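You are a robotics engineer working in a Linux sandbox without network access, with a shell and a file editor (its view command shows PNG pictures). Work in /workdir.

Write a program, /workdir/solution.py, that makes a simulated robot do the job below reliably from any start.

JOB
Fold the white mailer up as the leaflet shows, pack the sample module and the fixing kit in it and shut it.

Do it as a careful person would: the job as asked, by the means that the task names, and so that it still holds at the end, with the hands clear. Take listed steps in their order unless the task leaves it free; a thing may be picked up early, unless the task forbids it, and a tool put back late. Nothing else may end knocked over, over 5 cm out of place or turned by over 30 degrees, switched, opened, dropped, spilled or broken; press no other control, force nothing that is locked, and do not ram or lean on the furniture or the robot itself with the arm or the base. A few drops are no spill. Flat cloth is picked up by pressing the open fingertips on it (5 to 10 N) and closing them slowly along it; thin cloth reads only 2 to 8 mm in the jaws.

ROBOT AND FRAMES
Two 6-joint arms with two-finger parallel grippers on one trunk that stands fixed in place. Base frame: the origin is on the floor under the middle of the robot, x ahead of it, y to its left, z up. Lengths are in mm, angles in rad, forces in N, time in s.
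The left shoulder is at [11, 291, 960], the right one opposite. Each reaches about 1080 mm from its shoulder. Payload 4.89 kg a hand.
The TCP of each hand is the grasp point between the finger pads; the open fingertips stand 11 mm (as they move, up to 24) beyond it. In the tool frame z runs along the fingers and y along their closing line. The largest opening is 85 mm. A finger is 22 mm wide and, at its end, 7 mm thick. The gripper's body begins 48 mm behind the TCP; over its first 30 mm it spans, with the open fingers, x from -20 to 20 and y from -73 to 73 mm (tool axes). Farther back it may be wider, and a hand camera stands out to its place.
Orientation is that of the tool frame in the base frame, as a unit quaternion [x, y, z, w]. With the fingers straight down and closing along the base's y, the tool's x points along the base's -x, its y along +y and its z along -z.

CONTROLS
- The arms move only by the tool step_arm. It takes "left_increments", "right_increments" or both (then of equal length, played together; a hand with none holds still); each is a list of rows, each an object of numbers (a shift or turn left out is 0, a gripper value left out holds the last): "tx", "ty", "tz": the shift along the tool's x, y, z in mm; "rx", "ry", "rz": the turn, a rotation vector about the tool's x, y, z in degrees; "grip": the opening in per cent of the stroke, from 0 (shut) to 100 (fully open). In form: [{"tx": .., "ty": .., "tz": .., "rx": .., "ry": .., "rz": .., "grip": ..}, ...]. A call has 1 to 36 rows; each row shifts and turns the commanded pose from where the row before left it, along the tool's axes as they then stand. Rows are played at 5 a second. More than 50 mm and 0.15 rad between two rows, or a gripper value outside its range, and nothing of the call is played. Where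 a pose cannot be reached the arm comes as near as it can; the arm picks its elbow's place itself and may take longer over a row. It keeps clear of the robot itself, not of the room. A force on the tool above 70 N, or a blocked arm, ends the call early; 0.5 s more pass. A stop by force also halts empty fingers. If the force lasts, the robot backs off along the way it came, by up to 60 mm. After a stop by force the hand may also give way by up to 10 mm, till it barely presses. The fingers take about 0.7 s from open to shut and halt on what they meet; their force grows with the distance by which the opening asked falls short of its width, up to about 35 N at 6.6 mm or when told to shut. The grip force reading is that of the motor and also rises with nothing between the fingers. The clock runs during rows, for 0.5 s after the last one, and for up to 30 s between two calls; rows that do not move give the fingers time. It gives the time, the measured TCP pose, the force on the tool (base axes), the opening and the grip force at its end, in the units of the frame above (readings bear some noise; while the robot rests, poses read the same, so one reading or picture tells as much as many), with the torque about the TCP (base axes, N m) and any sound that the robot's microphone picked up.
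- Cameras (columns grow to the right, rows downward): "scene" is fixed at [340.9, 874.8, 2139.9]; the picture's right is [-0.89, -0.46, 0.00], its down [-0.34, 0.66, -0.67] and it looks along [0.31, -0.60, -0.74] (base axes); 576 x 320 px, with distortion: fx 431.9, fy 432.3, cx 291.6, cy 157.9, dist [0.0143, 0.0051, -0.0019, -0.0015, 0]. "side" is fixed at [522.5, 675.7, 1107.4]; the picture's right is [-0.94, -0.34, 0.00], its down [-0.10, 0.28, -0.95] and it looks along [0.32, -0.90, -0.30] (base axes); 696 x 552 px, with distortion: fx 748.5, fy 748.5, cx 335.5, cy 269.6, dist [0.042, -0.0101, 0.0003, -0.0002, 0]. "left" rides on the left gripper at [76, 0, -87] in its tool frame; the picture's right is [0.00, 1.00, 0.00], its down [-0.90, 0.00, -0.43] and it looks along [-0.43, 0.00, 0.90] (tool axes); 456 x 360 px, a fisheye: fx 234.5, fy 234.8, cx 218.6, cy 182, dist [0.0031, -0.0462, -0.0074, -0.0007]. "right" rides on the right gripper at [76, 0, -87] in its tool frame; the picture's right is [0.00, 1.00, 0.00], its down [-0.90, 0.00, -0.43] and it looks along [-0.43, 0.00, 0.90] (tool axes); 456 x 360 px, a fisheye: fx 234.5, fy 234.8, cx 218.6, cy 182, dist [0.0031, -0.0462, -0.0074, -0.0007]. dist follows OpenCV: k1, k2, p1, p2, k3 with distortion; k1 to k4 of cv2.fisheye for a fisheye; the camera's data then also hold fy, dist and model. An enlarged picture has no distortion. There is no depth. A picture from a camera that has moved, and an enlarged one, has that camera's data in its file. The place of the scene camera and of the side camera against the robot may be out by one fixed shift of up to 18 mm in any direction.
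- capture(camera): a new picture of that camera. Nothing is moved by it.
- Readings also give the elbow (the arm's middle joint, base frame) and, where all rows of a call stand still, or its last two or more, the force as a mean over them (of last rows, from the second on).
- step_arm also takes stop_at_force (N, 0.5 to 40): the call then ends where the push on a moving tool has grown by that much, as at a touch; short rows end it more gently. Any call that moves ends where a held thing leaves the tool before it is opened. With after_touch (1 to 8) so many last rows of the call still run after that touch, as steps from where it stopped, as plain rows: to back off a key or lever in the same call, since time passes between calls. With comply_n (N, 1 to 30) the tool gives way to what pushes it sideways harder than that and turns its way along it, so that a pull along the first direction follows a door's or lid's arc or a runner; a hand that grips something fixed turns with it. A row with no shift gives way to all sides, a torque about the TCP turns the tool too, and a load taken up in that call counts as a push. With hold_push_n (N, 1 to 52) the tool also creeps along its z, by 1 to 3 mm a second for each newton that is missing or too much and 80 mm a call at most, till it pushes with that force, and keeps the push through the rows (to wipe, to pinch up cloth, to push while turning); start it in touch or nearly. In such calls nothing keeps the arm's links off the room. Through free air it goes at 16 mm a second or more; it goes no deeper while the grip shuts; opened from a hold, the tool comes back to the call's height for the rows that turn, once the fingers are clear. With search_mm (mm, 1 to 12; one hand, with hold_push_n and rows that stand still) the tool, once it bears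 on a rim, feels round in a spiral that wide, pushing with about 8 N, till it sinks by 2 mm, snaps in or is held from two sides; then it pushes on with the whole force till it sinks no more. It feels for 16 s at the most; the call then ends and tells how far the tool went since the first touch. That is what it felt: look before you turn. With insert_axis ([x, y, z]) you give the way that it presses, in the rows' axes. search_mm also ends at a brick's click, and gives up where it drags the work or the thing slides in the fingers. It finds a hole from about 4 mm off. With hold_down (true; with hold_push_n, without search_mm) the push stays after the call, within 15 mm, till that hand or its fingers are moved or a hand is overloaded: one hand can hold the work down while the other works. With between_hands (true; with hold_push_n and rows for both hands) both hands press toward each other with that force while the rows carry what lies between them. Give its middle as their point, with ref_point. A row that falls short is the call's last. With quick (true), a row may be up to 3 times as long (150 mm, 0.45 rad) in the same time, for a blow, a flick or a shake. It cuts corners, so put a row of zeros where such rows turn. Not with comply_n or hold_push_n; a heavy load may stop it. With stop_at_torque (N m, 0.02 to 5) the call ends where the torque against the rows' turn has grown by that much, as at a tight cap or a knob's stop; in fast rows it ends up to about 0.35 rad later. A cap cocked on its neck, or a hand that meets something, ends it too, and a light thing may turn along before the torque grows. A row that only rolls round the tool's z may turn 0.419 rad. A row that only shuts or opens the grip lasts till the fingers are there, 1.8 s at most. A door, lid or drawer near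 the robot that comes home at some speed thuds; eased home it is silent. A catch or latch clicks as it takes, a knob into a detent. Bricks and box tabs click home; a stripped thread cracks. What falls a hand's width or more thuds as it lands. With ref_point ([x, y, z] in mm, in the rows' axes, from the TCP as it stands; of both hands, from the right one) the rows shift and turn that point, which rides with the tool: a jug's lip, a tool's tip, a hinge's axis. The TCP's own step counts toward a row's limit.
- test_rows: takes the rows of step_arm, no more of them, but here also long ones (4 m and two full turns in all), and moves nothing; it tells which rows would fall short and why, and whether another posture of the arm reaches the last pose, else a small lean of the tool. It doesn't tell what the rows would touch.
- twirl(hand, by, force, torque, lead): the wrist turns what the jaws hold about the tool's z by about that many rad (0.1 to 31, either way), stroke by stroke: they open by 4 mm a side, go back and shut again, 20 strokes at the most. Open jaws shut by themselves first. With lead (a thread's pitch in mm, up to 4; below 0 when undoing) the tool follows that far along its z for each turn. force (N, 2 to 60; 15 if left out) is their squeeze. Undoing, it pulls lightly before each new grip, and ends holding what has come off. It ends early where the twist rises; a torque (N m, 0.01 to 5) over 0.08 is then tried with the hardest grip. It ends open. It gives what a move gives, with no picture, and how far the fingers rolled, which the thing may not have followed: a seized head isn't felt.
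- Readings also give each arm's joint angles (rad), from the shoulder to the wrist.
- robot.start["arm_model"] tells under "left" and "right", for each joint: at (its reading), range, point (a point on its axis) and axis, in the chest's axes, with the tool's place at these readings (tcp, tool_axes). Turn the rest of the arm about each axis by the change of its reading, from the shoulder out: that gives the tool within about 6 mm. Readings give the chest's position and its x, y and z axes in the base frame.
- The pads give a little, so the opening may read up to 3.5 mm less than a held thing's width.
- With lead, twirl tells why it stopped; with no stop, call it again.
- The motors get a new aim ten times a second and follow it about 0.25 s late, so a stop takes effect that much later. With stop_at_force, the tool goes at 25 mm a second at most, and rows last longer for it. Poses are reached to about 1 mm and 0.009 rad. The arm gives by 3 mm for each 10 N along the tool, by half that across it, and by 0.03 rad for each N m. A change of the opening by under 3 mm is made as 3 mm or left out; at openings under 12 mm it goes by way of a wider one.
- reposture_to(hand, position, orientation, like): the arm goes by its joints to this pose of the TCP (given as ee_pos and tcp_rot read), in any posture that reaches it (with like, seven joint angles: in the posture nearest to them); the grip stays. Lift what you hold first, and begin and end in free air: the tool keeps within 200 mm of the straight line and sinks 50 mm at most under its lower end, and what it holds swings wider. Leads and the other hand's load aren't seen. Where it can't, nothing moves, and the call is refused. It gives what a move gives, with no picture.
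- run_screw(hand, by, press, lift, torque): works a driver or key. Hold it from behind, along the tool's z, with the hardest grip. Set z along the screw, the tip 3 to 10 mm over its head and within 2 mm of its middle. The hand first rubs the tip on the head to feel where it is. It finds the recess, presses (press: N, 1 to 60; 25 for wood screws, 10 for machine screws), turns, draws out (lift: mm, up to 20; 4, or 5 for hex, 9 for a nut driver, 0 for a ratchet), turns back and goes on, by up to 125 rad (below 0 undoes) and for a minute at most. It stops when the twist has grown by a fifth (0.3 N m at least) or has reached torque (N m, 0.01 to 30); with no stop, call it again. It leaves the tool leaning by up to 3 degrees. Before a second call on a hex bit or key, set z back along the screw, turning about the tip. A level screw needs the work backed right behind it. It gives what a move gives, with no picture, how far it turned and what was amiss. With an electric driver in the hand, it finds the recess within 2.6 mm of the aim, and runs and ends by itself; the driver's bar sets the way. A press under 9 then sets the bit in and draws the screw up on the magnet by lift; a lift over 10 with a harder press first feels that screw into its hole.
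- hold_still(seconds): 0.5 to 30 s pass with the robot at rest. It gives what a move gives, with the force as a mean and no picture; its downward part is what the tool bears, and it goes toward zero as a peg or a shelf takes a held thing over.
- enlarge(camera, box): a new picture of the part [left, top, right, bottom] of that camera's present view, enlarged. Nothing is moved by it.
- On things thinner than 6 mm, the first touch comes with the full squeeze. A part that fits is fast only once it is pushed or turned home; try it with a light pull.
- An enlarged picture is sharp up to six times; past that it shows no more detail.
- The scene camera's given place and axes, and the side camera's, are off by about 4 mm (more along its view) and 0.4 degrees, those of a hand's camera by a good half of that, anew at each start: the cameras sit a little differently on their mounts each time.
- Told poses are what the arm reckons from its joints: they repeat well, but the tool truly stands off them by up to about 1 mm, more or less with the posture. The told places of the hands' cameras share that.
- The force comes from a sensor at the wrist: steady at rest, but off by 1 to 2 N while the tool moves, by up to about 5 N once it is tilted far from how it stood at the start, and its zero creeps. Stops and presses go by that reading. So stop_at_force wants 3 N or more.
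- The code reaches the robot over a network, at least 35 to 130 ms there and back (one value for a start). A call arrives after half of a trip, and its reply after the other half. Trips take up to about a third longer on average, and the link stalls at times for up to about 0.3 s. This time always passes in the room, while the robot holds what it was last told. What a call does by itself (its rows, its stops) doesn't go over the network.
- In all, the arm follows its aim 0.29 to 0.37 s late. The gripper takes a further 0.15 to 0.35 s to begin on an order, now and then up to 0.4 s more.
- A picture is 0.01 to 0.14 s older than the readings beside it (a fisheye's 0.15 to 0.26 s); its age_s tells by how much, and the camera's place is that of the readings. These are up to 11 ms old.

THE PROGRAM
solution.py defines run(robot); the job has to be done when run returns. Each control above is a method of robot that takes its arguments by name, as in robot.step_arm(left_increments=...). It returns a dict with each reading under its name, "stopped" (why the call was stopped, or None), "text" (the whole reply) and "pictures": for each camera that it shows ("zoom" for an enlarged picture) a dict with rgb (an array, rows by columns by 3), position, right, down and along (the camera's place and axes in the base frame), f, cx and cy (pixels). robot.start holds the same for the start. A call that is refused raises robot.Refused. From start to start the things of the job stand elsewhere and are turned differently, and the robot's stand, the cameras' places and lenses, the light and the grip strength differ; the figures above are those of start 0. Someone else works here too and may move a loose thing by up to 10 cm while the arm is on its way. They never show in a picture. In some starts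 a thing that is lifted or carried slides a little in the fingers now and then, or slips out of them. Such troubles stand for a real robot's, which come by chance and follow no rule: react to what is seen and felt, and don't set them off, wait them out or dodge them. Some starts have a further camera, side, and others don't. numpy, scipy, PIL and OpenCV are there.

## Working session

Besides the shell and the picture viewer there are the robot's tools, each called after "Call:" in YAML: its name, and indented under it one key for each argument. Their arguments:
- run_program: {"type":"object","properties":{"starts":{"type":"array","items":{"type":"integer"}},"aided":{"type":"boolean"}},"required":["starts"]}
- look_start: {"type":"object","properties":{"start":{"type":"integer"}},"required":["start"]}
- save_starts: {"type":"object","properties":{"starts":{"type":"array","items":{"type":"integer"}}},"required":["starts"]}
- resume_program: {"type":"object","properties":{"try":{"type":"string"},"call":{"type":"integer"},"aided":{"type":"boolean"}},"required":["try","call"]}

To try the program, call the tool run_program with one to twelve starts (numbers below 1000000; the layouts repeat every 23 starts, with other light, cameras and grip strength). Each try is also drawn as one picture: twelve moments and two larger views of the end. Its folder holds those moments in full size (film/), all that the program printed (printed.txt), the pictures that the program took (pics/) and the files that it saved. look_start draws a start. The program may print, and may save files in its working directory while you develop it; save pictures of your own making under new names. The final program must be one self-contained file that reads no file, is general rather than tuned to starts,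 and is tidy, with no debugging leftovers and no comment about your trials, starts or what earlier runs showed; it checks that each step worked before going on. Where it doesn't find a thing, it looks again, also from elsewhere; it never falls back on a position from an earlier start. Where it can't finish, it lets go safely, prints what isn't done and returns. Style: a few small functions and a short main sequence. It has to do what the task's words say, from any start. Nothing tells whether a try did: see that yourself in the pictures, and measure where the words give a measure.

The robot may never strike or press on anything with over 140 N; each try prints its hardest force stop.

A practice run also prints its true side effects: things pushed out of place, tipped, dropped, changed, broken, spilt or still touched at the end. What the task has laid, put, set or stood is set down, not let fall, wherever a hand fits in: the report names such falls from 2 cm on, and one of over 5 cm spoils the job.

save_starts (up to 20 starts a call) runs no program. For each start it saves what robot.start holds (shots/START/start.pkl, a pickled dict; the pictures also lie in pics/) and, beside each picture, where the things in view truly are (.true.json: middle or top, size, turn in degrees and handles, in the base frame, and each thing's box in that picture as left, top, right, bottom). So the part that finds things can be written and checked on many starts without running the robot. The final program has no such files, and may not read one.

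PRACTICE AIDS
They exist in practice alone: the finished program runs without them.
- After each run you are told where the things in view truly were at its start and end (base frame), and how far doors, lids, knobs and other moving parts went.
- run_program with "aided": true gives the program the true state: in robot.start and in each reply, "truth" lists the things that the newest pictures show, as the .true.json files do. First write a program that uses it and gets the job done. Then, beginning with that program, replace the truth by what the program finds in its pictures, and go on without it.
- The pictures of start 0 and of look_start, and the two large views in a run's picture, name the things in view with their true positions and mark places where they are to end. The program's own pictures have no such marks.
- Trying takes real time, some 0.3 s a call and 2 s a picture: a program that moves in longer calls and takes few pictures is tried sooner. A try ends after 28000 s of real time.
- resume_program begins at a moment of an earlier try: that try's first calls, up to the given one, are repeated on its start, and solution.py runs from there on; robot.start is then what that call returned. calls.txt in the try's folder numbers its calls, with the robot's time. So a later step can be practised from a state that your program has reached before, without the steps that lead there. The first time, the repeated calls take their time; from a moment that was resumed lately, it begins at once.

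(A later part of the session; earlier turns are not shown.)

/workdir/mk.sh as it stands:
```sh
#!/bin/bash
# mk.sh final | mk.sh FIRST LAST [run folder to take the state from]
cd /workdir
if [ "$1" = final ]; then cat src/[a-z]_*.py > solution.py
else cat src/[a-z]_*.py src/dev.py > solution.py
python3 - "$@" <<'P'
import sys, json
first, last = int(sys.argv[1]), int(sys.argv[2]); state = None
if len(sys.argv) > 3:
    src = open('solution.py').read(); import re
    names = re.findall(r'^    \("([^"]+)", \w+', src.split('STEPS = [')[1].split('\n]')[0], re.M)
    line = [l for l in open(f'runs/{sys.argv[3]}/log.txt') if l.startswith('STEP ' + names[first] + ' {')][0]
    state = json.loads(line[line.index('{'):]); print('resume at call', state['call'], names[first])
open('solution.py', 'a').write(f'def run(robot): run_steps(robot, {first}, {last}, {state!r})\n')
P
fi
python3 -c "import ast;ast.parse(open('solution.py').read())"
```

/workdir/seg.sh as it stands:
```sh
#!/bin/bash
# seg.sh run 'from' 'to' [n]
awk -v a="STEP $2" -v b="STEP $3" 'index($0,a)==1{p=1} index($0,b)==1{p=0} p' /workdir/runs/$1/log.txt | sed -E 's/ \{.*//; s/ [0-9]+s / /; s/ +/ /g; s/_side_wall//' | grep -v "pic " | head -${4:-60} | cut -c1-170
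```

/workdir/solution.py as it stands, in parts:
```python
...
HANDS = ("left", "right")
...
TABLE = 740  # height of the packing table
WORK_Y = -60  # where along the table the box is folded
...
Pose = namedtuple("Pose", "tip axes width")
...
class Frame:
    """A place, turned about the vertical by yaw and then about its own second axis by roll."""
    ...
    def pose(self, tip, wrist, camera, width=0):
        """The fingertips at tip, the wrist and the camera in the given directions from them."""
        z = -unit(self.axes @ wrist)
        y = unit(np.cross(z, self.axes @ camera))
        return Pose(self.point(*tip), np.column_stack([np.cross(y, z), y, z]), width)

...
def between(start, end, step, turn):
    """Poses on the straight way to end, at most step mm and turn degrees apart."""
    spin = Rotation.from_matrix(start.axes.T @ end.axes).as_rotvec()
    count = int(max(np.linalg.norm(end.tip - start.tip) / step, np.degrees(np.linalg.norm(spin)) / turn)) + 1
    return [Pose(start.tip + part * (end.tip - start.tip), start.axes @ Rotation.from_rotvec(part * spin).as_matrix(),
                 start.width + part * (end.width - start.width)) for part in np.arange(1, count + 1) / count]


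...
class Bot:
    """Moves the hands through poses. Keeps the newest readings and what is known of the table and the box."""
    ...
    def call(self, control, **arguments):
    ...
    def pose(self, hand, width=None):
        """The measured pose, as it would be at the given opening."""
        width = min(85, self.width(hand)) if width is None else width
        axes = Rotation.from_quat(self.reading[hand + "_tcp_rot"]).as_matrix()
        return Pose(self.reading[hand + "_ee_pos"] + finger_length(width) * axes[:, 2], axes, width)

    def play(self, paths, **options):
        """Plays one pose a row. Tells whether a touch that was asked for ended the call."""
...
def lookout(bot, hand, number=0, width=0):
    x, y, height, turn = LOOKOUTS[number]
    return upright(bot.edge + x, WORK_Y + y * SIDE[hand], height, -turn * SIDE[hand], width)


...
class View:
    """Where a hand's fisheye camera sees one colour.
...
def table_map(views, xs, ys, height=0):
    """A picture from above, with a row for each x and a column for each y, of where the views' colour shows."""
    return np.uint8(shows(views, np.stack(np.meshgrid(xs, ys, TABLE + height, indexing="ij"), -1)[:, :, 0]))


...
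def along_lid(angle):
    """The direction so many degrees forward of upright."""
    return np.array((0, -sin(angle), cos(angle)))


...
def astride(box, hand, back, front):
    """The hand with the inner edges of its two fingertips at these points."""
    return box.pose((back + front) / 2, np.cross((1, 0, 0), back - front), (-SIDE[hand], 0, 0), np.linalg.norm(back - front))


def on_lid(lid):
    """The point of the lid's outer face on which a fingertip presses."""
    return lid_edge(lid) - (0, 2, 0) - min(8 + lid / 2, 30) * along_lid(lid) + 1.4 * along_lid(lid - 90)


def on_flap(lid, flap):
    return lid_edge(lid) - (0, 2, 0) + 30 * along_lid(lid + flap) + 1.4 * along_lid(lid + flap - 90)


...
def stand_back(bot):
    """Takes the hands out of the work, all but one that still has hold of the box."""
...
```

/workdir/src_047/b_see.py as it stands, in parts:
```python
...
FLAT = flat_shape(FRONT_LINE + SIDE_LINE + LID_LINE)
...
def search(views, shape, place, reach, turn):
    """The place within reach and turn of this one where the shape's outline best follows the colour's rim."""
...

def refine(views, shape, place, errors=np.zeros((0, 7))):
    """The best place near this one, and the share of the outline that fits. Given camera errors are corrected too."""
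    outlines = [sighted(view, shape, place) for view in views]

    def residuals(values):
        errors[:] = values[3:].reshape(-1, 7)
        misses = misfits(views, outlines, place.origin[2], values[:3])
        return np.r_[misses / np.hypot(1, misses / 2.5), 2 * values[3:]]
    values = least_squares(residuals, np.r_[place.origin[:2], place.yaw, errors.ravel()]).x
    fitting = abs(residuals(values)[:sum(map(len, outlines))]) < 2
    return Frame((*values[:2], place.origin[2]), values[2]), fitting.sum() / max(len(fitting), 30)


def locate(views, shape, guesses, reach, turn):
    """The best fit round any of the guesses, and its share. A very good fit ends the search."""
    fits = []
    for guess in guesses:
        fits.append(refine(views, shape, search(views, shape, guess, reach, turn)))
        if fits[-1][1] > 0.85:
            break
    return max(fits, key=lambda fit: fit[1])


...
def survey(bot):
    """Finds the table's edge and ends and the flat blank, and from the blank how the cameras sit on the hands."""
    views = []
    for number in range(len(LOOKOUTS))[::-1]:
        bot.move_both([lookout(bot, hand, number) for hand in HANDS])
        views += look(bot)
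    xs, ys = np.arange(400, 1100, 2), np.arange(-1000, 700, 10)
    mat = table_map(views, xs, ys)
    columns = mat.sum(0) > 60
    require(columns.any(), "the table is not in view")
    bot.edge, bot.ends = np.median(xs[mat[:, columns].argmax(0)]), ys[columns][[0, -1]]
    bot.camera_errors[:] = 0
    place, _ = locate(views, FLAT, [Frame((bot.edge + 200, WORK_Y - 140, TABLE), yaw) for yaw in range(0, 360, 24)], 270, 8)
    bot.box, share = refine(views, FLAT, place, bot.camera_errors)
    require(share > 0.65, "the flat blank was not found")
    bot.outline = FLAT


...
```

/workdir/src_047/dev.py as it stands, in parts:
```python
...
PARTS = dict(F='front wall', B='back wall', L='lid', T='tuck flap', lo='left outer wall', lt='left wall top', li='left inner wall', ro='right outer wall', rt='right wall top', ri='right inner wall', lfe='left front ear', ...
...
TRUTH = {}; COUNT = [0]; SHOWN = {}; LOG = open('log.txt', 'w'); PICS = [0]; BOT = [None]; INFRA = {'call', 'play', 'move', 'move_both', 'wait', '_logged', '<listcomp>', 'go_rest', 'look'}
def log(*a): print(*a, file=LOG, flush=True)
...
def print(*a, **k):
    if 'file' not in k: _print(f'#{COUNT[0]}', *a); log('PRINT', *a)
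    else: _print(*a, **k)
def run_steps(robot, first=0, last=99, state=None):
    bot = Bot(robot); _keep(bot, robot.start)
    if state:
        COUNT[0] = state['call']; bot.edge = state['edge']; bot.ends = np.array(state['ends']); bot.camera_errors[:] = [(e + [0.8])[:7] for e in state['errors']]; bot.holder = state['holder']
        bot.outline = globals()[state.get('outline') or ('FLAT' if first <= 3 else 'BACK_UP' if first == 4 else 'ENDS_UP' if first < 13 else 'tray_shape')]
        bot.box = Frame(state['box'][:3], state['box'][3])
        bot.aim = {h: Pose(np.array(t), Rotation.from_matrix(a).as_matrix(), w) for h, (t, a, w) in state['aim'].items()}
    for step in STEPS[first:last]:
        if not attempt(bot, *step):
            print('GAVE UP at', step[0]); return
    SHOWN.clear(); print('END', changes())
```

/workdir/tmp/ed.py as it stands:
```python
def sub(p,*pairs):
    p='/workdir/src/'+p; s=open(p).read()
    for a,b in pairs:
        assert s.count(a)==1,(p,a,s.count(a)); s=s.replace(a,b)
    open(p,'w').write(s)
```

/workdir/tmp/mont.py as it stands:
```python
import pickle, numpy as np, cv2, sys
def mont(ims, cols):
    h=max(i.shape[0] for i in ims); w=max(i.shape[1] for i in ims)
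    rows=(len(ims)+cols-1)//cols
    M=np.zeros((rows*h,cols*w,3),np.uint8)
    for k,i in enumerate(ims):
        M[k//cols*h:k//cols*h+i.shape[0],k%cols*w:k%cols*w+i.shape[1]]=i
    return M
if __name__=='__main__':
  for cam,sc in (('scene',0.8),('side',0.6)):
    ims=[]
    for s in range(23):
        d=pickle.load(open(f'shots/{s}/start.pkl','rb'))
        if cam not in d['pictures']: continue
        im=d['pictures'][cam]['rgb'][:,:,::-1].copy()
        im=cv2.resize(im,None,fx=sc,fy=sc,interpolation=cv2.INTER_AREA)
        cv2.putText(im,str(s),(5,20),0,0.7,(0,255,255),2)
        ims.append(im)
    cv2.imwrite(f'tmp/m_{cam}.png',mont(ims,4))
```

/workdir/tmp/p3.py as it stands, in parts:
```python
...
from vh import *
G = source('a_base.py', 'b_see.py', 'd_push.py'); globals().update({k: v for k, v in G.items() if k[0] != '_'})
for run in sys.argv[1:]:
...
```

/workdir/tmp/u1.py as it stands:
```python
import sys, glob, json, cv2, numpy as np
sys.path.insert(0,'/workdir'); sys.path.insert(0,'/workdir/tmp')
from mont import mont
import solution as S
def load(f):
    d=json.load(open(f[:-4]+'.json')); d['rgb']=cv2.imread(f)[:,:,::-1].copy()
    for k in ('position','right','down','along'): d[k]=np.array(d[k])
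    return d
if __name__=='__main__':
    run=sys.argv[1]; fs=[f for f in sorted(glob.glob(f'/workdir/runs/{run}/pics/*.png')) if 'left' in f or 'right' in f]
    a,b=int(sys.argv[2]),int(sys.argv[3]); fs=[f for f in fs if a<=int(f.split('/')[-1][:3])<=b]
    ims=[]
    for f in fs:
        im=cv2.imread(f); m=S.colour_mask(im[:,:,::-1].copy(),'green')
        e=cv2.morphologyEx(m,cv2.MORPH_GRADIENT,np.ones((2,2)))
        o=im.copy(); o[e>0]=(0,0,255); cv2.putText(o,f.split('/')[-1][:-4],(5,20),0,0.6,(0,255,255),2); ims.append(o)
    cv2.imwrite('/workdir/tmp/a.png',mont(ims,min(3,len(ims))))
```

View /workdir/tmp/a.png

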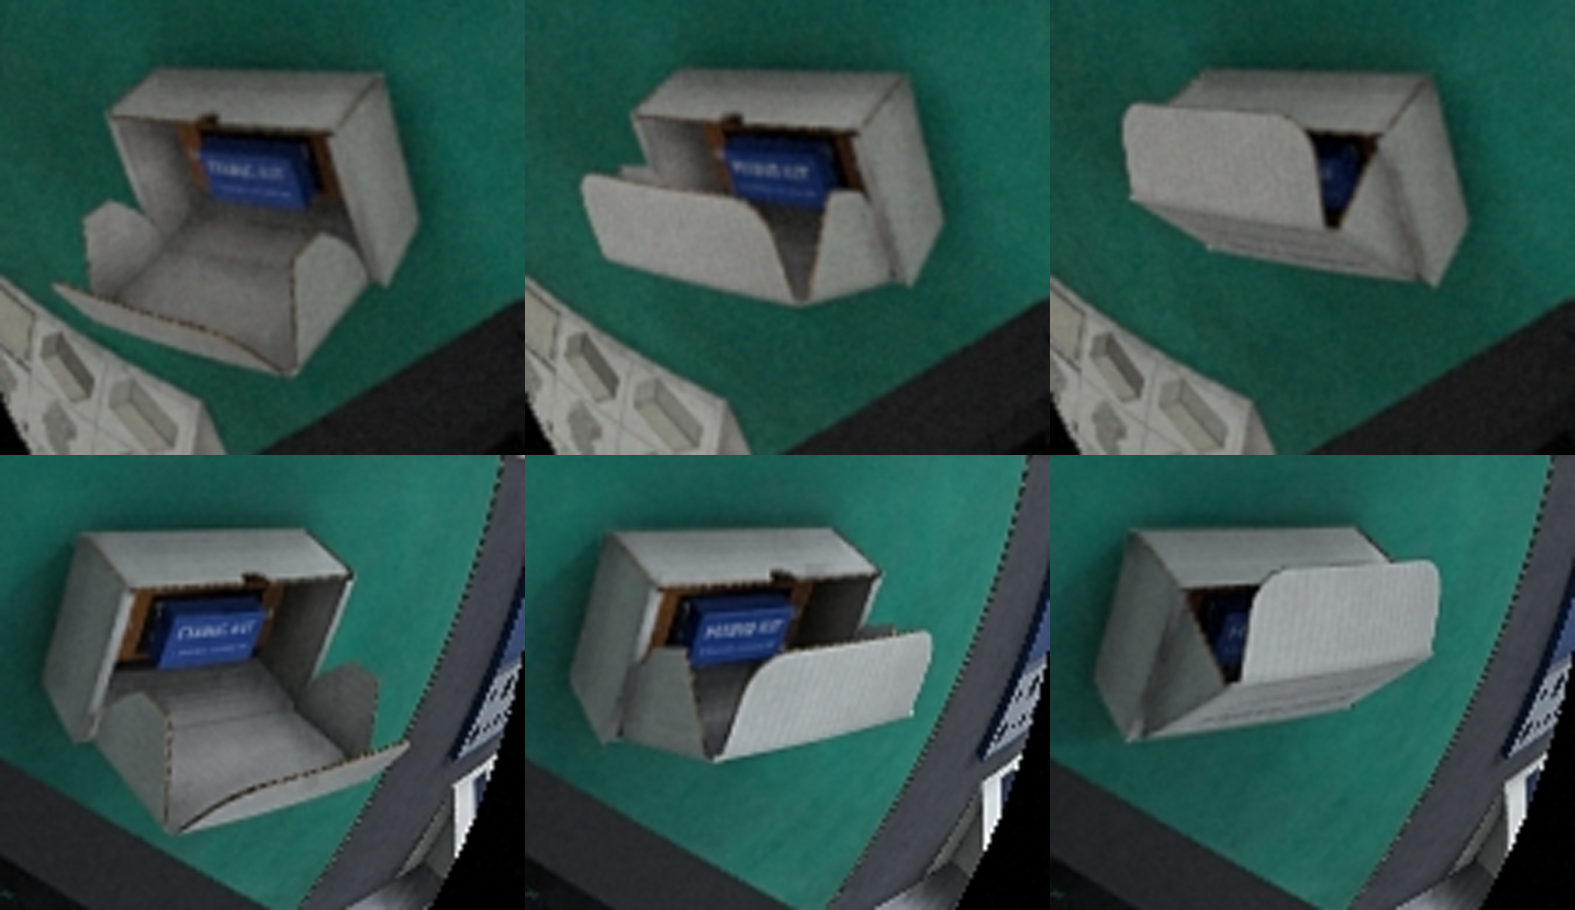

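```bash
cd /workdir && for r in runs/04[3-6]_*; do n=${r#runs/}; s=$(./seg.sh $n "shutting the lid" "zz" 60); if [ -n "$s" ]; then echo "$n $(echo "$s" | grep BOXERR) | $(echo "$s" | grep 'FIT TRAY n=2' | head -1 | sed 's/.*share/share/') | $(echo "$s" | grep -E 'shut_lid' | grep -oE 'L=[0-9]+ T=[0-9]+' | tr '\n' ';')"; fi; done; for r in runs/046_*; do n=${r#runs/}; ./seg.sh $n "folding the right wing" "folding the tuck" 60 | grep -E "BOXERR|FIT TRAY n=2|box\(" | sed -E 's/mod\(.*//; s/.*(box\([^)]*\)).*/\1/; s/.*share/share/' | uniq | head -6 | tr '\n' '|'; echo; done
```

```text
043_start63  | share=0.89 err 2.1,-0.2,-0.3 | L=36 T=109;L=51 T=114;L=90 T=89;
045_start70  BOXERR uv [-2.3 3.5] -0.1 | share=0.95 err 0.0,-2.8,0.3 | L=36 T=104;L=53 T=109;L=91 T=89;
045_start88  BOXERR uv [-3.1 7.5] -0.6 | share=0.86 err 1.5,-3.7,0.7 | L=37 T=107;L=50 T=113;L=91 T=89;
046_start100  BOXERR uv [-1.9 4. ] -0.3 | share=0.87 err 1.7,-2.5,0.3 | L=33 T=105;L=52 T=111;L=90 T=89;
046_start49  BOXERR uv [0.5 3.4] 0.5 | share=0.86 err 2.6,-1.2,0.1 | L=37 T=107;L=52 T=113;L=91 T=89;
046_start59  BOXERR uv [-1.7 2.1] 0.3 | share=0.88 err 4.6,-2.1,-0.3 | L=35 T=111;L=50 T=117;L=91 T=89;
046_start75  BOXERR uv [0.1 2.7] 0.3 | share=0.95 err 0.2,-0.4,-0.3 | L=36 T=102;L=53 T=107;L=91 T=89;
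046_start80  BOXERR uv [-3. 3.1] -0.2 | share=0.82 err 2.7,-3.2,0.3 | L=39 T=110;L=54 T=114;L=91 T=88;
046_start94  BOXERR uv [1. 4.7] -0.4 | share=0.87 err -1.0,0.9,0.8 | L=35 T=103;L=51 T=108;L=90 T=89;
046_start96  BOXERR uv [-3.4 3.4] 0.1 | share=0.94 err 1.7,-4.9,0.6 | L=36 T=108;L=52 T=114;L=91 T=89;
046_start99  BOXERR uv [-1.7 4.2] -0.6 | share=0.85 err 3.9,-1.6,1.0 | L=34 T=109;L=50 T=118;L=91 T=89;
 BOXERR uv [-2.7 -0.5] -0.3|share=0.89 err 0.7,-2.7,0.6| BOXERR uv [-2.7 -0.6] -0.6|share=0.87 err 1.0,-2.0,0.3|
 BOXERR uv [-1.3 -2.8] -0.5|share=0.91 err 2.4,-1.0,0.6| BOXERR uv [-1. -2.4] -0.6|share=0.91 err 2.7,-0.5,0.5|
 BOXERR uv [-2.1 -4. ] -0.5|share=0.89 err 4.0,-2.3,0.6|box(716,-62,743;-90,1)|box(716,-62,741;-90,0)| BOXERR uv [-2.3 -3.9] -0.6|share=0.91 err 3.9,-1.7,0.7|
 BOXERR uv [-1. -0.3] -0.8|share=0.98 err 0.3,-0.8,0.8|box(764,-63,743;-89,1)|box(764,-63,741;-89,0)| BOXERR uv [ 0.2 -0.3] 0.2|share=0.98 err 0.3,-0.9,-0.3|
 BOXERR uv [-2.7 -2.9] 0.3|share=0.87 err 3.1,-2.4,-0.5|box(714,-53,743;-91,1)|box(714,-53,741;-91,0)|box(714,-51,741;-92,0)| BOXERR uv [-4.3 -3.2] -0.5|
 BOXERR uv [1.4 1.3] -0.6|share=0.96 err -1.7,1.4,0.6|box(709,-62,743;-90,2)|box(709,-62,741;-90,0)| BOXERR uv [0.4 0.7] -0.6|share=0.90 err -1.7,0.9,0.4|
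 BOXERR uv [-4.6 -2.7] 0.3|share=0.97 err 3.2,-4.1,-0.1| BOXERR uv [-5.2 -3.1] 0.1|share=0.96 err 2.7,-4.5,-0.1|
 BOXERR uv [-1.6 -3.7] -0.5|share=0.89 err 3.8,-1.4,0.4|box(717,-63,743;-89,2)|box(717,-63,741;-89,0)| BOXERR uv [-2.5 -3.7] -0.4|share=0.89 err 3.8,-1.7,-0.4|
```

```bash
cd /workdir && python3 - <<'P'
import sys; sys.path.insert(0,'tmp')
from ed import sub
sub('b_see.py',
('''def refine(views, shape, place, errors=np.zeros((0, 7))):
    """The best place near this one, and the share of the outline that fits. Given camera errors are corrected too."""
''','''def refine(views, shape, place, tolerance=2.5, errors=np.zeros((0, 7))):
    """The best place near this one, and the share of the outline that fits. Given camera errors are corrected too."""
'''),
('np.hypot(1, misses / 2.5)','np.hypot(1, misses / tolerance)'),
('outlines))]) < 2\n','outlines))]) < 0.8 * tolerance\n'),
('def locate(views, shape, guesses, reach, turn):','def locate(views, shape, guesses, reach, turn, tolerance=2.5):'),
('search(views, shape, guess, reach, turn)))\n        if','search(views, shape, guess, reach, turn), tolerance))\n        if'),
('''    place, _ = locate(views, FLAT, [Frame((bot.edge + 200, WORK_Y - 140, TABLE), yaw) for yaw in range(0, 360, 24)], 270, 8)
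    bot.box, share = refine(views, FLAT, place, bot.camera_errors)
''','''    guesses = [Frame((bot.edge + 200, WORK_Y - 140, TABLE), yaw) for yaw in range(0, 360, 24)]
    bot.box, share = locate(views, FLAT, guesses, 270, 8, tolerance=8)
    for tolerance in (8, 4, 2.5):
        bot.box, share = refine(views, FLAT, bot.box, tolerance, bot.camera_errors)
'''))
sub('dev.py',("""        bot.aim = {h: Pose(np.array(t), Rotation.from_matrix(a).as_matrix(), w) for h, (t, a, w) in state['aim'].items()}""",
"""        bot.aim = {h: Pose(np.array(t), Rotation.from_matrix(a).as_matrix(), w) for h, (t, a, w) in state['aim'].items()} if 'aim' in state else {h: lookout(bot, h) for h in HANDS}"""))
P
cat src/[a-z]_*.py src/dev.py > solution.py; cat >> solution.py <<'P'
_move = Bot.move
def fine(self, hand, *poses, step=38, turn=8, **options):
    if sys._getframe(1).f_code.co_name == 'shut_lid' and step < 11:
        path = self.path(hand, poses, step, turn)
        for k in range(0, len(path), 2):
            if self.play({hand: path[k:k + 2]}, **options): return True
        return False
    return _move(self, hand, *poses, step=step, turn=turn, **options)
Bot.move = fine
def attempt(bot, name, step, *a):
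    try: step(bot, *a)
    except Trouble as t: print(t); stand_back(bot)
    return True
def run(robot): run_steps(robot, 19, 99, dict(call=342, edge=642, ends=[-780,420], errors=[[0,0.3,0,-0.3,0.2,-0.1,0.5],[-0.1,-0.8,0,0.5,-0.1,-0.2,0.6]], holder=None, outline='tray_shape', box=[766,-59,740,-90]))
P
```

```text
(no output)
```

Call:
resume_program:
  try: "047_start203"
  call: 342
  aided: true

```text
start 203: the program ran to its end; ended at 695 s after 30 calls; force stops 0; side effects: none; picture: runs/048_start203/film.png
truly, at the start (base frame, mm): white mailer middle [795.0, -124.0, 741.0], turned -105.0 degrees; sample module middle [904.0, 220.0, 752.0], turned -173.0 degrees; white mailer inside top [798.0, -125.0, 743.0], turned -105.0 degrees; fixing kit middle [785.0, -642.0, 749.0], turned 28.0 degrees; white mailer left front ear middle [744.0, 14.0, 741.0], turned to -0.0 degrees (shut 90.0, open 0.0); white mailer left inner wall middle [848.0, 71.0, 741.0], turned to 0.0 degrees (shut 90.0, open 0.0); white mailer left wall top middle [839.0, 37.0, 741.0], turned to 0.0 degrees (shut 90.0, open 0.0); white mailer left outer wall middle [829.0, 3.0, 741.0], turned to -0.0 degrees (shut 90.0, open 0.0); white mailer right front ear middle [681.0, -215.0, 741.0], turned to -0.0 degrees (shut 90.0, open 0.0); white mailer front wall middle [711.0, -101.0, 741.0], turned to 0.0 degrees (shut 90.0, open 0.0); white mailer right inner wall middle [741.0, -318.0, 741.0], turned to 0.0 degrees (shut 90.0, open 0.0); white mailer right wall top middle [750.0, -284.0, 741.0], turned to 0.0 degrees (shut 90.0, open 0.0); white mailer right outer wall middle [760.0, -250.0, 741.0], turned to -0.0 degrees (shut 90.0, open 0.0); white mailer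 left back ear middle [908.0, -32.0, 741.0], turned to 0.0 degrees (shut 90.0, open 0.0); white mailer right back ear middle [845.0, -261.0, 741.0], turned to 0.0 degrees (shut 90.0, open 0.0); white mailer back wall middle [878.0, -147.0, 741.0], turned to -0.0 degrees (shut 90.0, open 0.0)
truly, at the end (base frame, mm): white mailer middle [765.0, -59.0, 741.0], turned -90.0 degrees; sample module middle [763.0, -59.0, 755.0], turned 90.0 degrees; white mailer inside top [769.0, -59.0, 743.0], turned -90.0 degrees; fixing kit middle [766.0, -59.0, 776.0], turned 90.0 degrees; white mailer right wall top middle [765.0, -155.0, 806.0], turned to 91.7 degrees (shut 90.0, open 0.0); white mailer left wall top middle [766.0, 36.0, 807.0], turned to 88.8 degrees (shut 90.0, open 0.0); white mailer right front ear middle [734.0, -154.0, 773.0], turned to 89.5 degrees (shut 90.0, open 0.0); white mailer left front ear middle [735.0, 36.0, 773.0], turned to 89.5 degrees (shut 90.0, open 0.0); white mailer right outer wall middle [765.0, -158.0, 774.0], turned to 89.6 degrees (shut 90.0, open 0.0); white mailer left outer wall middle [766.0, 39.0, 774.0], turned to 89.6 degrees (shut 90.0, open 0.0); white mailer right lid wing middle [766.0, -147.0, 780.0], turned to 89.1 degrees (shut 90.0, open 0.0); white mailer left lid wing middle [767.0, 28.0, 780.0], turned to 89.1 degrees (shut 90.0, open 0.0); white mailer right inner wall middle [765.0, -151.0, 774.0], turned to 87.7 degrees (shut 90.0, open 0.0); white mailer left inner wall middle [766.0, 32.0, 775.0], turned to 90.6 degrees (shut 90.0, open 0.0); white mailer right back ear middle [794.0, -155.0, 772.0], turned to 89.5 degrees (shut 90.0, open 0.0); white mailer left back ear middle [795.0, 36.0, 772.0], turned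 to 89.5 degrees (shut 90.0, open 0.0)
truly, parts that move: white mailer left front ear turns from 90 (shut) to 0 (open) degrees: -0 at the start, -23 to 172 on the way, 89.5 at the end; white mailer left inner wall turns from 90 (shut) to 0 (open) degrees: 0 at the start, 0 to 109.8 on the way, 90.6 at the end; white mailer left wall top turns from 90 (shut) to 0 (open) degrees: 0 at the start, 0 to 99.6 on the way, 88.8 at the end; white mailer left outer wall turns from 90 (shut) to 0 (open) degrees: -0 at the start, -0 to 92.2 on the way, 89.6 at the end; white mailer right front ear turns from 90 (shut) to 0 (open) degrees: -0 at the start, -23 to 163.2 on the way, 89.5 at the end; white mailer front wall turns from 90 (shut) to 0 (open) degrees: 0 at the start, 0 to 144.9 on the way, 89.3 at the end; white mailer right inner wall turns from 90 (shut) to 0 (open) degrees: 0 at the start, 0 to 109.5 on the way, 87.7 at the end; white mailer right wall top turns from 90 (shut) to 0 (open) degrees: 0 at the start, 0 to 99.6 on the way, 91.7 at the end
#372 END F=89 B=91 L=91 T=88 lo=90 lt=89 li=91 ro=90 rt=92 ri=88 lfe=90 rfe=90 lbe=90 rbe=90 lw=89 rw=89 box(765,-59,741;-90,0) mod(763,-59,755;90,0) kit(766,-59,776;90,0)
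```

```bash
cd /workdir; sed -E 's/ \{.*//; s/ [0-9]+s / /; s/ +/ /g' runs/048_start203/log.txt | grep -v "pic " | cut -c1-200; ./seg.sh 046_start75 "shutting" zz | head -3
```

```text
#343 find_box:421 T=52 lo=90 lt=89 li=90 ro=90 rt=92 ri=88 lfe=90 rfe=90 lbe=90 lw=86 rw=86 box(765,-59,741;-90,0) mod(763,-59,755;90,0) kit(766,-59,776;90,0) 
 FIT TRAY n=2 (767,-60;-90) share=0.85 err 2.3,-1.5,0.2
 FIT TRAY n=2 (767,-60;-90) share=0.85 err 2.3,-1.5,0.2
 FIT TRAY n=2 (767,-60;-90) share=0.85 err 2.3,-1.5,0.2
 FIT TRAY n=2 (767,-58;-90) share=0.93 err 2.3,1.3,-0.2
#346 fine:1220 r F=0,1,0 w=58.4 z=225 F=90 B=90 L=11 
 FIT TRAY n=1 (768,-61;-90) share=0.91 err 2.5,-1.7,0.0
#349 fine:1220 r F=-1,0,0 w=58.4 z=195 
#350 fine:1218 r F=0,0,1 w=55.6 z=180 L=14 T=61 
#351 fine:1218 r F=-1,-1,2 w=56.0 z=166 L=16 T=81 
#352 fine:1218 r F=-2,1,2 w=48.4 z=152 L=20 T=93 
#353 fine:1218 r F=-1,1,4 w=37.2 z=143 L=26 T=96 
#354 fine:1218 r F=-2,-2,2 w=36.4 z=127 L=36 T=107 STOP stopped in row 2 (right hand): the held thing left the tool; stopped in row 2 (right hand): the held thing left the tool; the commanded pose is 
#355 fine:1218 r F=-2,0,3 w=36.0 z=127 T=109 
#356 fine:1218 r F=-2,1,3 w=36.4 z=115 L=43 T=114 lw=88 rw=88 
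#357 fine:1218 r F=-1,1,3 w=36.4 z=105 L=52 
#358 fine:1218 r F=-1,1,1 w=37.2 z=94 L=59 
#359 fine:1218 r F=0,0,1 w=38.0 z=85 L=66 T=111 
#360 fine:1218 r F=4,1,1 w=47.2 z=81 L=68 T=104 
#361 fine:1218 r F=3,-1,1 w=56.0 z=79 L=71 
#362 fine:1218 r F=1,0,2 w=60.8 z=74 L=77 T=100 
#363 fine:1218 r F=-1,0,2 w=60.4 z=62 L=86 T=93 
#364 fine:1218 r F=-1,0,2 w=60.4 z=56 L=91 T=88 
#366 fine:1218 r F=0,0,-1 w=60.0 z=62 
#367 fine:1218 r F=0,1,-2 w=60.0 z=70 
#368 fine:1220 r F=0,0,0 w=0.0 z=289 rbe=90 
 FIT TRAY n=2 (767,-60;-90) share=0.84 err 2.4,-1.4,0.0
 FIT TRAY n=2 (767,-60;-90) share=0.84 err 2.4,-1.4,0.0
 FIT TRAY n=2 (767,-60;-90) share=0.84 err 2.4,-1.4,0.0
 FIT TRAY n=2 (767,-60;-90) share=0.83 err 2.4,-1.4,0.0
 FIT TRAY n=2 (767,-60;-90) share=0.84 err 2.4,-1.4,0.0
 FIT TRAY n=2 (767,-60;-90) share=0.84 err 2.4,-1.4,0.0
 FIT TRAY n=2 (811,-100;-1) share=0.50 err 45.7,-40.7,89.3
 FIT TRAY n=2 (767,-60;-90) share=0.84 err 2.4,-1.4,0.0
 FIT TRAY n=2 (767,-56;-91) share=0.83 err 2.4,2.9,-0.5
 FIT TRAY n=2 (767,-60;-90) share=0.84 err 2.4,-1.4,0.0
 FIT TRAY n=2 (936,-15;-89) share=0.41 err 171.4,44.1,0.5
 FIT TRAY n=2 (937,-99;-90) share=0.41 err 172.0,-39.7,-0.1
 FIT TRAY n=2 (937,-106;-90) share=0.42 err 172.0,-46.5,-0.0
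 CLEAR [3. 4.1 3.7 5.4 5.6 5.4]
PRINT END F=89 B=91 L=91 T=88 lo=90 lt=89 li=91 ro=90 rt=92 ri=88 lfe=90 rfe=90 lbe=90 rbe=90 lw=89 rw=89 box(765,-59,741;-90,0) mod(763,-59,755;90,0) kit(766,-59,776;90,0)
STEP shutting the lid
 BOXERR uv [0.1 2.7] 0.3
 FIT TRAY n=2 (767,-63;-89) share=0.95 err 0.2,-0.4,-0.3
```

```bash
cd /workdir && cat > tmp/u3.py <<'P'
import sys, glob, importlib.util; sys.path.insert(0,'/workdir/tmp')
from u1 import *
spec=importlib.util.spec_from_file_location('old','/workdir/runs/047_start203/solution.py'); O=importlib.util.module_from_spec(spec); spec.loader.exec_module(O)
run='047_start203'
fs=[f for f in sorted(glob.glob(f'/workdir/runs/{run}/pics/*.png')) if ('left' in f or 'right' in f) and '000_' not in f]
errors=np.zeros((2,7))
V=lambda f,e: O.View(load(f),'green',errors[0 if 'left' in f else 1],e)
views=[V(f,600) for f in fs[:6]]
xs, ys = np.arange(400, 1100, 2), np.arange(-1000, 700, 10)
mat = O.table_map(views, xs, ys); columns = mat.sum(0) > 60
edge=np.median(xs[mat[:, columns].argmax(0)]); print(edge, ys[columns][[0,-1]])
place,_=O.locate(views,O.FLAT,[O.Frame((edge+200,-200,740),yaw) for yaw in range(0,360,24)],270,8); O.refine(views,O.FLAT,place,errors); print(errors.round(3).tolist())
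box=O.Frame((767,-60,740),-90)
for a,b in (('343','344'),('348','349'),('369','370'),('393','394'),('408','409'),('423','424')):
    vs=[V(f,edge) for f in fs if f.split('/')[-1][:3] in (a,b)]
    box,sh=O.locate(vs,O.tray_shape,[O.Frame(box.origin+(x,y,0),box.yaw) for x in (0,60,-60,120,-120) for y in (0,60,-60,120,-120)],30,40); print(a,box.origin.round(2),round(box.yaw,2),round(sh,2))
P
python3 tmp/u3.py
```

```text
640.0 [-830  370]
[[-0.05, 0.529, 0.055, -0.289, 0.261, 0.103, 0.55], [-0.117, -0.74, 0.032, 0.444, -0.058, -0.089, 0.646]]
343 [763.6 -61.7 740. ] -89.38 0.88
348 [763.8 -61.3 740. ] -89.68 0.84
369 [763.9 -55.8 740. ] -90.22 0.85
393 [767.2 -59.4 740. ] -90.01 0.86
408 [767.4 -60.1 740. ] -90.0 0.81
423 [767.9 -55.7 740. ] -90.83 0.68
```

```bash
cd /workdir && cat src/[a-z]_*.py src/dev.py > solution.py; cat >> solution.py <<'P'
def attempt(bot, name, step, *a):
    try: step(bot, *a)
    except Trouble as t: print(t); stand_back(bot)
    return True
def run(robot): run_steps(robot, 19, 99, dict(call=342, edge=640, ends=[-830,370], errors=[[-0.05, 0.529, 0.055, -0.289, 0.261, 0.103, 0.55], [-0.117, -0.74, 0.032, 0.444, -0.058, -0.089, 0.646]], holder=None, outline='tray_shape', box=[763.9,-55.8,740,-90.22]))
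P
```

```text
(no output)
```

Call:
resume_program:
  try: "047_start203"
  call: 342
  aided: true

```text
start 203: the program ran to its end; ended at 673 s after 14 calls; force stops 0; side effects: none; picture: runs/049_start203/film.png
truly, at the start (base frame, mm): white mailer middle [795.0, -124.0, 741.0], turned -105.0 degrees; sample module middle [904.0, 220.0, 752.0], turned -173.0 degrees; white mailer inside top [798.0, -125.0, 743.0], turned -105.0 degrees; fixing kit middle [785.0, -642.0, 749.0], turned 28.0 degrees; white mailer left front ear middle [744.0, 14.0, 741.0], turned to -0.0 degrees (shut 90.0, open 0.0); white mailer left inner wall middle [848.0, 71.0, 741.0], turned to 0.0 degrees (shut 90.0, open 0.0); white mailer left wall top middle [839.0, 37.0, 741.0], turned to 0.0 degrees (shut 90.0, open 0.0); white mailer left outer wall middle [829.0, 3.0, 741.0], turned to -0.0 degrees (shut 90.0, open 0.0); white mailer right front ear middle [681.0, -215.0, 741.0], turned to -0.0 degrees (shut 90.0, open 0.0); white mailer front wall middle [711.0, -101.0, 741.0], turned to 0.0 degrees (shut 90.0, open 0.0); white mailer right inner wall middle [741.0, -318.0, 741.0], turned to 0.0 degrees (shut 90.0, open 0.0); white mailer right wall top middle [750.0, -284.0, 741.0], turned to 0.0 degrees (shut 90.0, open 0.0); white mailer right outer wall middle [760.0, -250.0, 741.0], turned to -0.0 degrees (shut 90.0, open 0.0); white mailer left back ear middle [908.0, -32.0, 741.0], turned to 0.0 degrees (shut 90.0, open 0.0); white mailer right back ear middle [845.0, -261.0, 741.0], turned to 0.0 degrees (shut 90.0, open 0.0); white mailer back wall middle [878.0, -147.0, 741.0], turned to -0.0 degrees (shut 90.0, open 0.0)
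truly, at the end (base frame, mm): white mailer middle [765.0, -59.0, 741.0], turned -90.0 degrees; sample module middle [763.0, -59.0, 755.0], turned 90.0 degrees; white mailer inside top [769.0, -59.0, 743.0], turned -90.0 degrees; fixing kit middle [765.0, -59.0, 776.0], turned 90.0 degrees; white mailer left lid wing middle [770.0, 29.0, 838.0], turned to 86.8 degrees (shut 90.0, open 0.0); white mailer right lid wing middle [769.0, -148.0, 838.0], turned to 86.4 degrees (shut 90.0, open 0.0); white mailer left wall top middle [766.0, 36.0, 807.0], turned to 88.8 degrees (shut 90.0, open 0.0); white mailer right wall top middle [765.0, -155.0, 806.0], turned to 91.6 degrees (shut 90.0, open 0.0); white mailer tuck flap middle [733.0, -59.0, 892.0], turned to 62.3 degrees (shut 90.0, open 0.0); white mailer left outer wall middle [766.0, 39.0, 774.0], turned to 89.6 degrees (shut 90.0, open 0.0); white mailer right outer wall middle [765.0, -158.0, 774.0], turned to 89.6 degrees (shut 90.0, open 0.0); white mailer left inner wall middle [766.0, 32.0, 775.0], turned to 90.6 degrees (shut 90.0, open 0.0); white mailer right inner wall middle [765.0, -151.0, 774.0], turned to 87.7 degrees (shut 90.0, open 0.0); white mailer right back ear middle [794.0, -155.0, 772.0], turned to 89.5 degrees (shut 90.0, open 0.0); white mailer lid middle [790.0, -60.0, 851.0], turned to 31.2 degrees (shut 90.0, open 0.0)
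truly, parts that move: white mailer left front ear turns from 90 (shut) to 0 (open) degrees: -0 at the start, -0 to -0 on the way, -0 at the end; white mailer left inner wall turns from 90 (shut) to 0 (open) degrees: 0 at the start, 0 to 90.6 on the way, 90.6 at the end; white mailer left wall top turns from 90 (shut) to 0 (open) degrees: 0 at the start, 0 to 88.8 on the way, 88.8 at the end; white mailer left outer wall turns from 90 (shut) to 0 (open) degrees: -0 at the start, -0 to 89.6 on the way, 89.6 at the end; white mailer right front ear turns from 90 (shut) to 0 (open) degrees: -0 at the start, -0 to -0 on the way, -0 at the end; white mailer front wall turns from 90 (shut) to 0 (open) degrees: 0 at the start, 0 to 90.1 on the way, 89.3 at the end; white mailer right inner wall turns from 90 (shut) to 0 (open) degrees: 0 at the start, 0 to 87.7 on the way, 87.7 at the end; white mailer right wall top turns from 90 (shut) to 0 (open) degrees: 0 at the start, 0 to 91.7 on the way, 91.6 at the end
#352 the lid is blocked
#356 END F=89 B=91 L=31 T=62 lo=90 lt=89 li=91 ro=90 rt=92 ri=88 rbe=90 lw=87 rw=86 box(765,-59,741;-90,0) mod(763,-59,755;90,0) kit(765,-59,776;90,0)
```

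```bash
cd /workdir; sed -E 's/ \{.*//; s/ +/ /g' runs/049_start203/log.txt | grep -v "pic " | cut -c1-200 | uniq | head -30
```

```text
#343 651s find_box:421 T=52 lo=90 lt=89 li=90 ro=90 rt=92 ri=88 rbe=90 lw=86 rw=86 box(765,-59,741;-90,0) mod(763,-59,755;90,0) kit(766,-59,776;90,0) 
 FIT TRAY n=2 (767,-61;-90) share=0.81 err 2.3,-1.5,0.2
 FIT TRAY n=2 (767,-60;-90) share=0.81 err 2.3,-1.5,0.2
 FIT TRAY n=2 (767,-61;-90) share=0.81 err 2.3,-1.5,0.2
 FIT TRAY n=2 (767,-57;-90) share=0.82 err 2.3,2.4,-0.3
 FIT TRAY n=2 (767,-59;-90) share=0.88 err 2.3,-0.4,0.0
#346 655s shut_lid:1066 r F=0,1,0 w=58.4 z=225 F=90 B=90 L=11 
 FIT TRAY n=1 (768,-61;-90) share=0.90 err 2.8,-1.7,0.0
#349 657s shut_lid:1068 r F=-1,0,0 w=58.4 z=194 
#350 660s shut_lid:1069 r F=-1,0,3 w=36.4 z=128 L=35 T=106 
#351 662s shut_lid:1070 r F=-2,1,2 w=36.4 z=106 L=52 T=112 lw=88 rw=88 
#352 666s shut_lid:1071 r F=3,0,4 w=60.4 z=95 F=86 L=57 T=100 STOP stopped in row 12 (right hand): the force on the tool change 
PRINT the lid is blocked
#353 667s withdraw:227 l F=0,0,0 w=0.0 z=290 
#354 668s withdraw:225 r F=0,0,0 w=85.2 z=97 F=89 L=49 T=63 
#355 670s withdraw:226 r F=0,0,-1 w=85.2 z=270 L=31 lw=87 rw=86 
#356 673s withdraw:227 r F=0,0,-1 w=0.0 z=290 
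PRINT END F=89 B=91 L=31 T=62 lo=90 lt=89 li=91 ro=90 rt=92 ri=88 rbe=90 lw=87 rw=86 box(765,-59,741;-90,0) mod(763,-59,755;90,0) kit(765,-59,776;90,0)
```

```bash
cd /workdir && ./mk.sh final && cat > tmp/u4.py <<'P'
import sys; sys.path.insert(0,'/workdir')
from solution import *
box=Frame((767,-59,740),-90); hand='right'
tuck = [astride(box, hand, on_lid(lid), on_flap(lid, flap)) for lid, flap in ((28, 102), (38, 109), (47, 113), (55, 114), (62, 112), (69, 108))]
press = [astride(box, hand, on_lid(lid), on_lid(lid) - 60 * along_lid(-75)) for lid in (76, 84, 93)]
path=[tuck[3]]
for p in tuck[4:]+press: path+=between(path[-1],p,6,4)
for i,p in enumerate(path):
    l=(p.tip-box.origin)@box.axes; y=p.axes[:,1]@box.axes; y=y*np.sign(y[1])
    print(i,l.round(1),round(p.width,1),'back',(l+y*p.width/2)[1:].round(1),'front',(l-y*p.width/2)[1:].round(1),'tilt',round(np.degrees(np.arctan2(y[2],y[1]))))
P
python3 tmp/u4.py; ls runs/049_start203/film runs/049_start203/pics
```

```text
0 [  0.  -22.5 103.9] 35.0 back [ -6.3 110.4] front [-38.8  97.3] tilt 22
1 [  0.  -24.8  99.1] 35.4 back [ -8.7 106.6] front [-40.9  91.6] tilt 25
2 [  0.  -27.   94.3] 35.9 back [-11.2 102.8] front [-42.9  85.9] tilt 28
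3 [  0.  -29.   89.3] 36.7 back [-13.2  98.6] front [-44.8  80. ] tilt 30
4 [  0.  -30.9  84.3] 37.5 back [-15.1  94.5] front [-46.6  74.1] tilt 33
5 [ -0.  -34.1  83.1] 42.0 back [-15.8  93.4] front [-52.4  72.8] tilt 29
6 [ -0.  -37.3  81.8] 46.5 back [-16.4  92. ] front [-58.3  71.7] tilt 26
7 [ -0.  -40.6  80.6] 51.0 back [-17.   90.3] front [-64.2  71. ] tilt 22
8 [ -0.  -43.8  79.4] 55.5 back [-17.5  88.2] front [-70.1  70.5] tilt 19
9 [ -0.  -47.   78.1] 60.0 back [-18.   85.9] front [-76.   70.4] tilt 15
10 [  0. -48.  73.] 60.0 back [-19.   80.8] front [-77.   65.3] tilt 15
11 [  0.  -49.   67.9] 60.0 back [-20.   75.7] front [-78.   60.2] tilt 15
12 [  0.  -49.3  62.1] 60.0 back [-20.3  69.8] front [-78.3  54.3] tilt 15
13 [  0.  -49.5  56.2] 60.0 back [-20.6  64. ] front [-78.5  48.5] tilt 15
runs/049_start203/film:
00_645s.png
01_645s.png
02_645s.png
03_645s.png
04_645s.png
05_645s.png
06_673s.png
07_673s.png
08_673s.png
09_673s.png
10_673s.png
11_673s.png

runs/049_start203/pics:
395_left.json
395_left.png
396_right.json
396_right.png
399_left.json
399_left.png
```

```bash
cd /workdir && cat src/[a-z]_*.py src/dev.py > solution.py; cat >> solution.py <<'P'
_move = Bot.move
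def fine(self, hand, *poses, step=38, turn=8, **options):
    if options.get('stop_at_force') == 30:
        path = self.path(hand, poses, step, turn)
        for part in (path[:9], path[9:10], path[10:11], path[11:12], path[12:]):
            r = self.play({hand: part}, **options); log(self.reading['stopped'], self.reading['right_ft_torque'], {k: TRUTH[PARTS[k]]['now'] for k in ('L','T','F','B','lw','rw')})
            if r: return True
        return False
    return _move(self, hand, *poses, step=step, turn=turn, **options)
Bot.move = fine
def attempt(bot, name, step, *a):
    try: step(bot, *a)
    except Trouble as t: print(t)
    return True
def run(robot): run_steps(robot, 19, 99, dict(call=342, edge=640, ends=[-830,370], errors=[[-0.05, 0.529, 0.055, -0.289, 0.261, 0.103, 0.55], [-0.117, -0.74, 0.032, 0.444, -0.058, -0.089, 0.646]], holder=None, outline='tray_shape', box=[763.9,-55.8,740,-90.22]))
P
```

```text
(no output)
```

Call:
resume_program:
  try: "047_start203"
  call: 342
  aided: true

```text
start 203: the program ran to its end; ended at 686 s after 21 calls; force stops 0; side effects: none; picture: runs/050_start203/film.png
truly, at the start (base frame, mm): white mailer middle [795.0, -124.0, 741.0], turned -105.0 degrees; sample module middle [904.0, 220.0, 752.0], turned -173.0 degrees; white mailer inside top [798.0, -125.0, 743.0], turned -105.0 degrees; fixing kit middle [785.0, -642.0, 749.0], turned 28.0 degrees; white mailer left front ear middle [744.0, 14.0, 741.0], turned to -0.0 degrees (shut 90.0, open 0.0); white mailer left inner wall middle [848.0, 71.0, 741.0], turned to 0.0 degrees (shut 90.0, open 0.0); white mailer left wall top middle [839.0, 37.0, 741.0], turned to 0.0 degrees (shut 90.0, open 0.0); white mailer left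 outer wall middle [829.0, 3.0, 741.0], turned to -0.0 degrees (shut 90.0, open 0.0); white mailer right front ear middle [681.0, -215.0, 741.0], turned to -0.0 degrees (shut 90.0, open 0.0); white mailer front wall middle [711.0, -101.0, 741.0], turned to 0.0 degrees (shut 90.0, open 0.0); white mailer right inner wall middle [741.0, -318.0, 741.0], turned to 0.0 degrees (shut 90.0, open 0.0); white mailer right wall top middle [750.0, -284.0, 741.0], turned to 0.0 degrees (shut 90.0, open 0.0); white mailer right outer wall middle [760.0, -250.0, 741.0], turned to -0.0 degrees (shut 90.0, open 0.0); white mailer left back ear middle [908.0, -32.0, 741.0], turned to 0.0 degrees (shut 90.0, open 0.0); white mailer right back ear middle [845.0, -261.0, 741.0], turned to 0.0 degrees (shut 90.0, open 0.0); white mailer back wall middle [878.0, -147.0, 741.0], turned to -0.0 degrees (shut 90.0, open 0.0)
truly, at the end (base frame, mm): white mailer middle [765.0, -59.0, 741.0], turned -90.0 degrees; sample module middle [763.0, -59.0, 755.0], turned 90.0 degrees; fixing kit middle [766.0, -59.0, 776.0], turned 90.0 degrees; white mailer left wall top middle [766.0, 36.0, 807.0], turned to 88.8 degrees (shut 90.0, open 0.0); white mailer right wall top middle [765.0, -155.0, 806.0], turned to 91.6 degrees (shut 90.0, open 0.0); white mailer left outer wall middle [766.0, 39.0, 774.0], turned to 89.6 degrees (shut 90.0, open 0.0); white mailer right outer wall middle [765.0, -158.0, 774.0], turned to 89.6 degrees (shut 90.0, open 0.0); white mailer left lid wing middle [767.0, 28.0, 781.0], turned to 89.1 degrees (shut 90.0, open 0.0); white mailer right lid wing middle [766.0, -147.0, 781.0], turned to 89.1 degrees (shut 90.0, open 0.0); white mailer left inner wall middle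 [766.0, 32.0, 775.0], turned to 90.6 degrees (shut 90.0, open 0.0); white mailer right inner wall middle [765.0, -151.0, 774.0], turned to 87.8 degrees (shut 90.0, open 0.0); white mailer right back ear middle [795.0, -155.0, 772.0], turned to 89.5 degrees (shut 90.0, open 0.0)
truly, parts that move: white mailer left front ear turns from 90 (shut) to 0 (open) degrees: -0 at the start, -0 to -0 on the way, -0 at the end; white mailer left inner wall turns from 90 (shut) to 0 (open) degrees: 0 at the start, 0 to 90.6 on the way, 90.6 at the end; white mailer left wall top turns from 90 (shut) to 0 (open) degrees: 0 at the start, 0 to 88.8 on the way, 88.8 at the end; white mailer left outer wall turns from 90 (shut) to 0 (open) degrees: -0 at the start, -0 to 89.6 on the way, 89.6 at the end; white mailer right front ear turns from 90 (shut) to 0 (open) degrees: -0 at the start, -0 to -0 on the way, -0 at the end; white mailer front wall turns from 90 (shut) to 0 (open) degrees: 0 at the start, 0 to 90.1 on the way, 89.3 at the end; white mailer right inner wall turns from 90 (shut) to 0 (open) degrees: 0 at the start, 0 to 87.8 on the way, 87.8 at the end; white mailer right wall top turns from 90 (shut) to 0 (open) degrees: 0 at the start, 0 to 91.7 on the way, 91.6 at the end
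#363 END F=89 B=91 L=91 T=89 lo=90 lt=89 li=91 ro=90 rt=92 ri=88 rbe=90 lw=89 rw=89 box(765,-59,741;-90,0) mod(763,-59,755;90,0) kit(766,-59,776;90,0)
```

```bash
cd /workdir; sed -E 's/ +/ /g' runs/050_start203/log.txt | grep -v "pic \|FIT" | cut -c1-400 | uniq | head -30
```

```text
#343 651s find_box:421 T=52 lo=90 lt=89 li=90 ro=90 rt=92 ri=88 rbe=90 lw=86 rw=86 box(765,-59,741;-90,0) mod(763,-59,755;90,0) kit(766,-59,776;90,0) 
#346 655s fine:1221 r F=0,0,0 w=58.4 z=225 F=90 B=90 L=11 
#349 657s fine:1221 r F=-1,0,0 w=58.4 z=195 
#350 660s fine:1221 r F=-1,-1,3 w=36.4 z=129 L=35 T=106 
#351 662s fine:1221 r F=-1,-1,2 w=36.4 z=105 L=52 T=113 lw=88 rw=88 
#352 665s fine:1218 r F=3,-1,1 w=61.2 z=79 L=72 T=103 
None [0.05, -0.17, -0.03] {'L': 72.4, 'T': 102.6, 'F': 89.1, 'B': 91.2, 'lw': 88.7, 'rw': 88.7}
#353 666s fine:1218 r F=0,-1,2 w=61.2 z=74 L=76 T=100 
None [0.08, -0.16, 0.02] {'L': 76.4, 'T': 100.5, 'F': 89.2, 'B': 91.2, 'lw': 88.8, 'rw': 88.8}
#354 667s fine:1218 r F=0,0,2 w=60.8 z=69 L=81 T=98 
None [0.03, -0.1, 0.03] {'L': 80.7, 'T': 97.7, 'F': 89.2, 'B': 91.2, 'lw': 88.9, 'rw': 88.9}
#355 668s fine:1218 r F=-1,0,2 w=60.8 z=62 L=86 T=93 
None [-0.07, -0.06, -0.02] {'L': 86.1, 'T': 93.4, 'F': 89.2, 'B': 91.2, 'lw': 89.0, 'rw': 89.0}
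#356 669s fine:1218 r F=0,0,2 w=60.8 z=57 L=90 T=89 
None [-0.04, -0.01, -0.01] {'L': 90.4, 'T': 89.3, 'F': 89.2, 'B': 91.1, 'lw': 89.1, 'rw': 89.1}
#358 677s fine:1221 r F=1,0,-1 w=60.4 z=71 
#359 681s fine:1221 r F=0,0,-1 w=0.0 z=290 
 CLEAR [3.4 3.1 4.1 5.7 6.2 6. ]
PRINT END F=89 B=91 L=91 T=89 lo=90 lt=89 li=91 ro=90 rt=92 ri=88 rbe=90 lw=89 rw=89 box(765,-59,741;-90,0) mod(763,-59,755;90,0) kit(766,-59,776;90,0)
```

```bash
cd /workdir && cat src/[a-z]_*.py src/dev.py > solution.py; cat >> solution.py <<'P'
_move = Bot.move
def fine(self, hand, *poses, step=38, turn=8, **options):
    if options.get('stop_at_force') == 30:
        r = _move(self, hand, *poses, step=step, turn=turn, stop_at_force=9)
        log(self.reading['text'][:300], self.reading['right_ft_torque'], {k: TRUTH[PARTS[k]]['now'] for k in ('L','T','F','B','lw','rw')}, (self.pose(hand).tip - self.box.origin) @ self.box.axes)
        if r: self.call('enlarge', camera='left', box=[0,170,150,300]); self.call('enlarge', camera='right', box=[100,60,340,300]); self.call('capture', camera='scene')
        return r
    return _move(self, hand, *poses, step=step, turn=turn, **options)
Bot.move = fine
def attempt(bot, name, step, *a):
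    try: step(bot, *a)
    except Trouble as t: print(t)
    return True
def run(robot): run_steps(robot, 19, 99, dict(call=342, edge=640, ends=[-830,370], errors=[[-0.05, 0.529, 0.055, -0.289, 0.261, 0.103, 0.55], [-0.117, -0.74, 0.032, 0.444, -0.058, -0.089, 0.646]], holder=None, outline='tray_shape', box=[763.9,-55.8,740,-90.22]))
P
```

```text
(no output)
```

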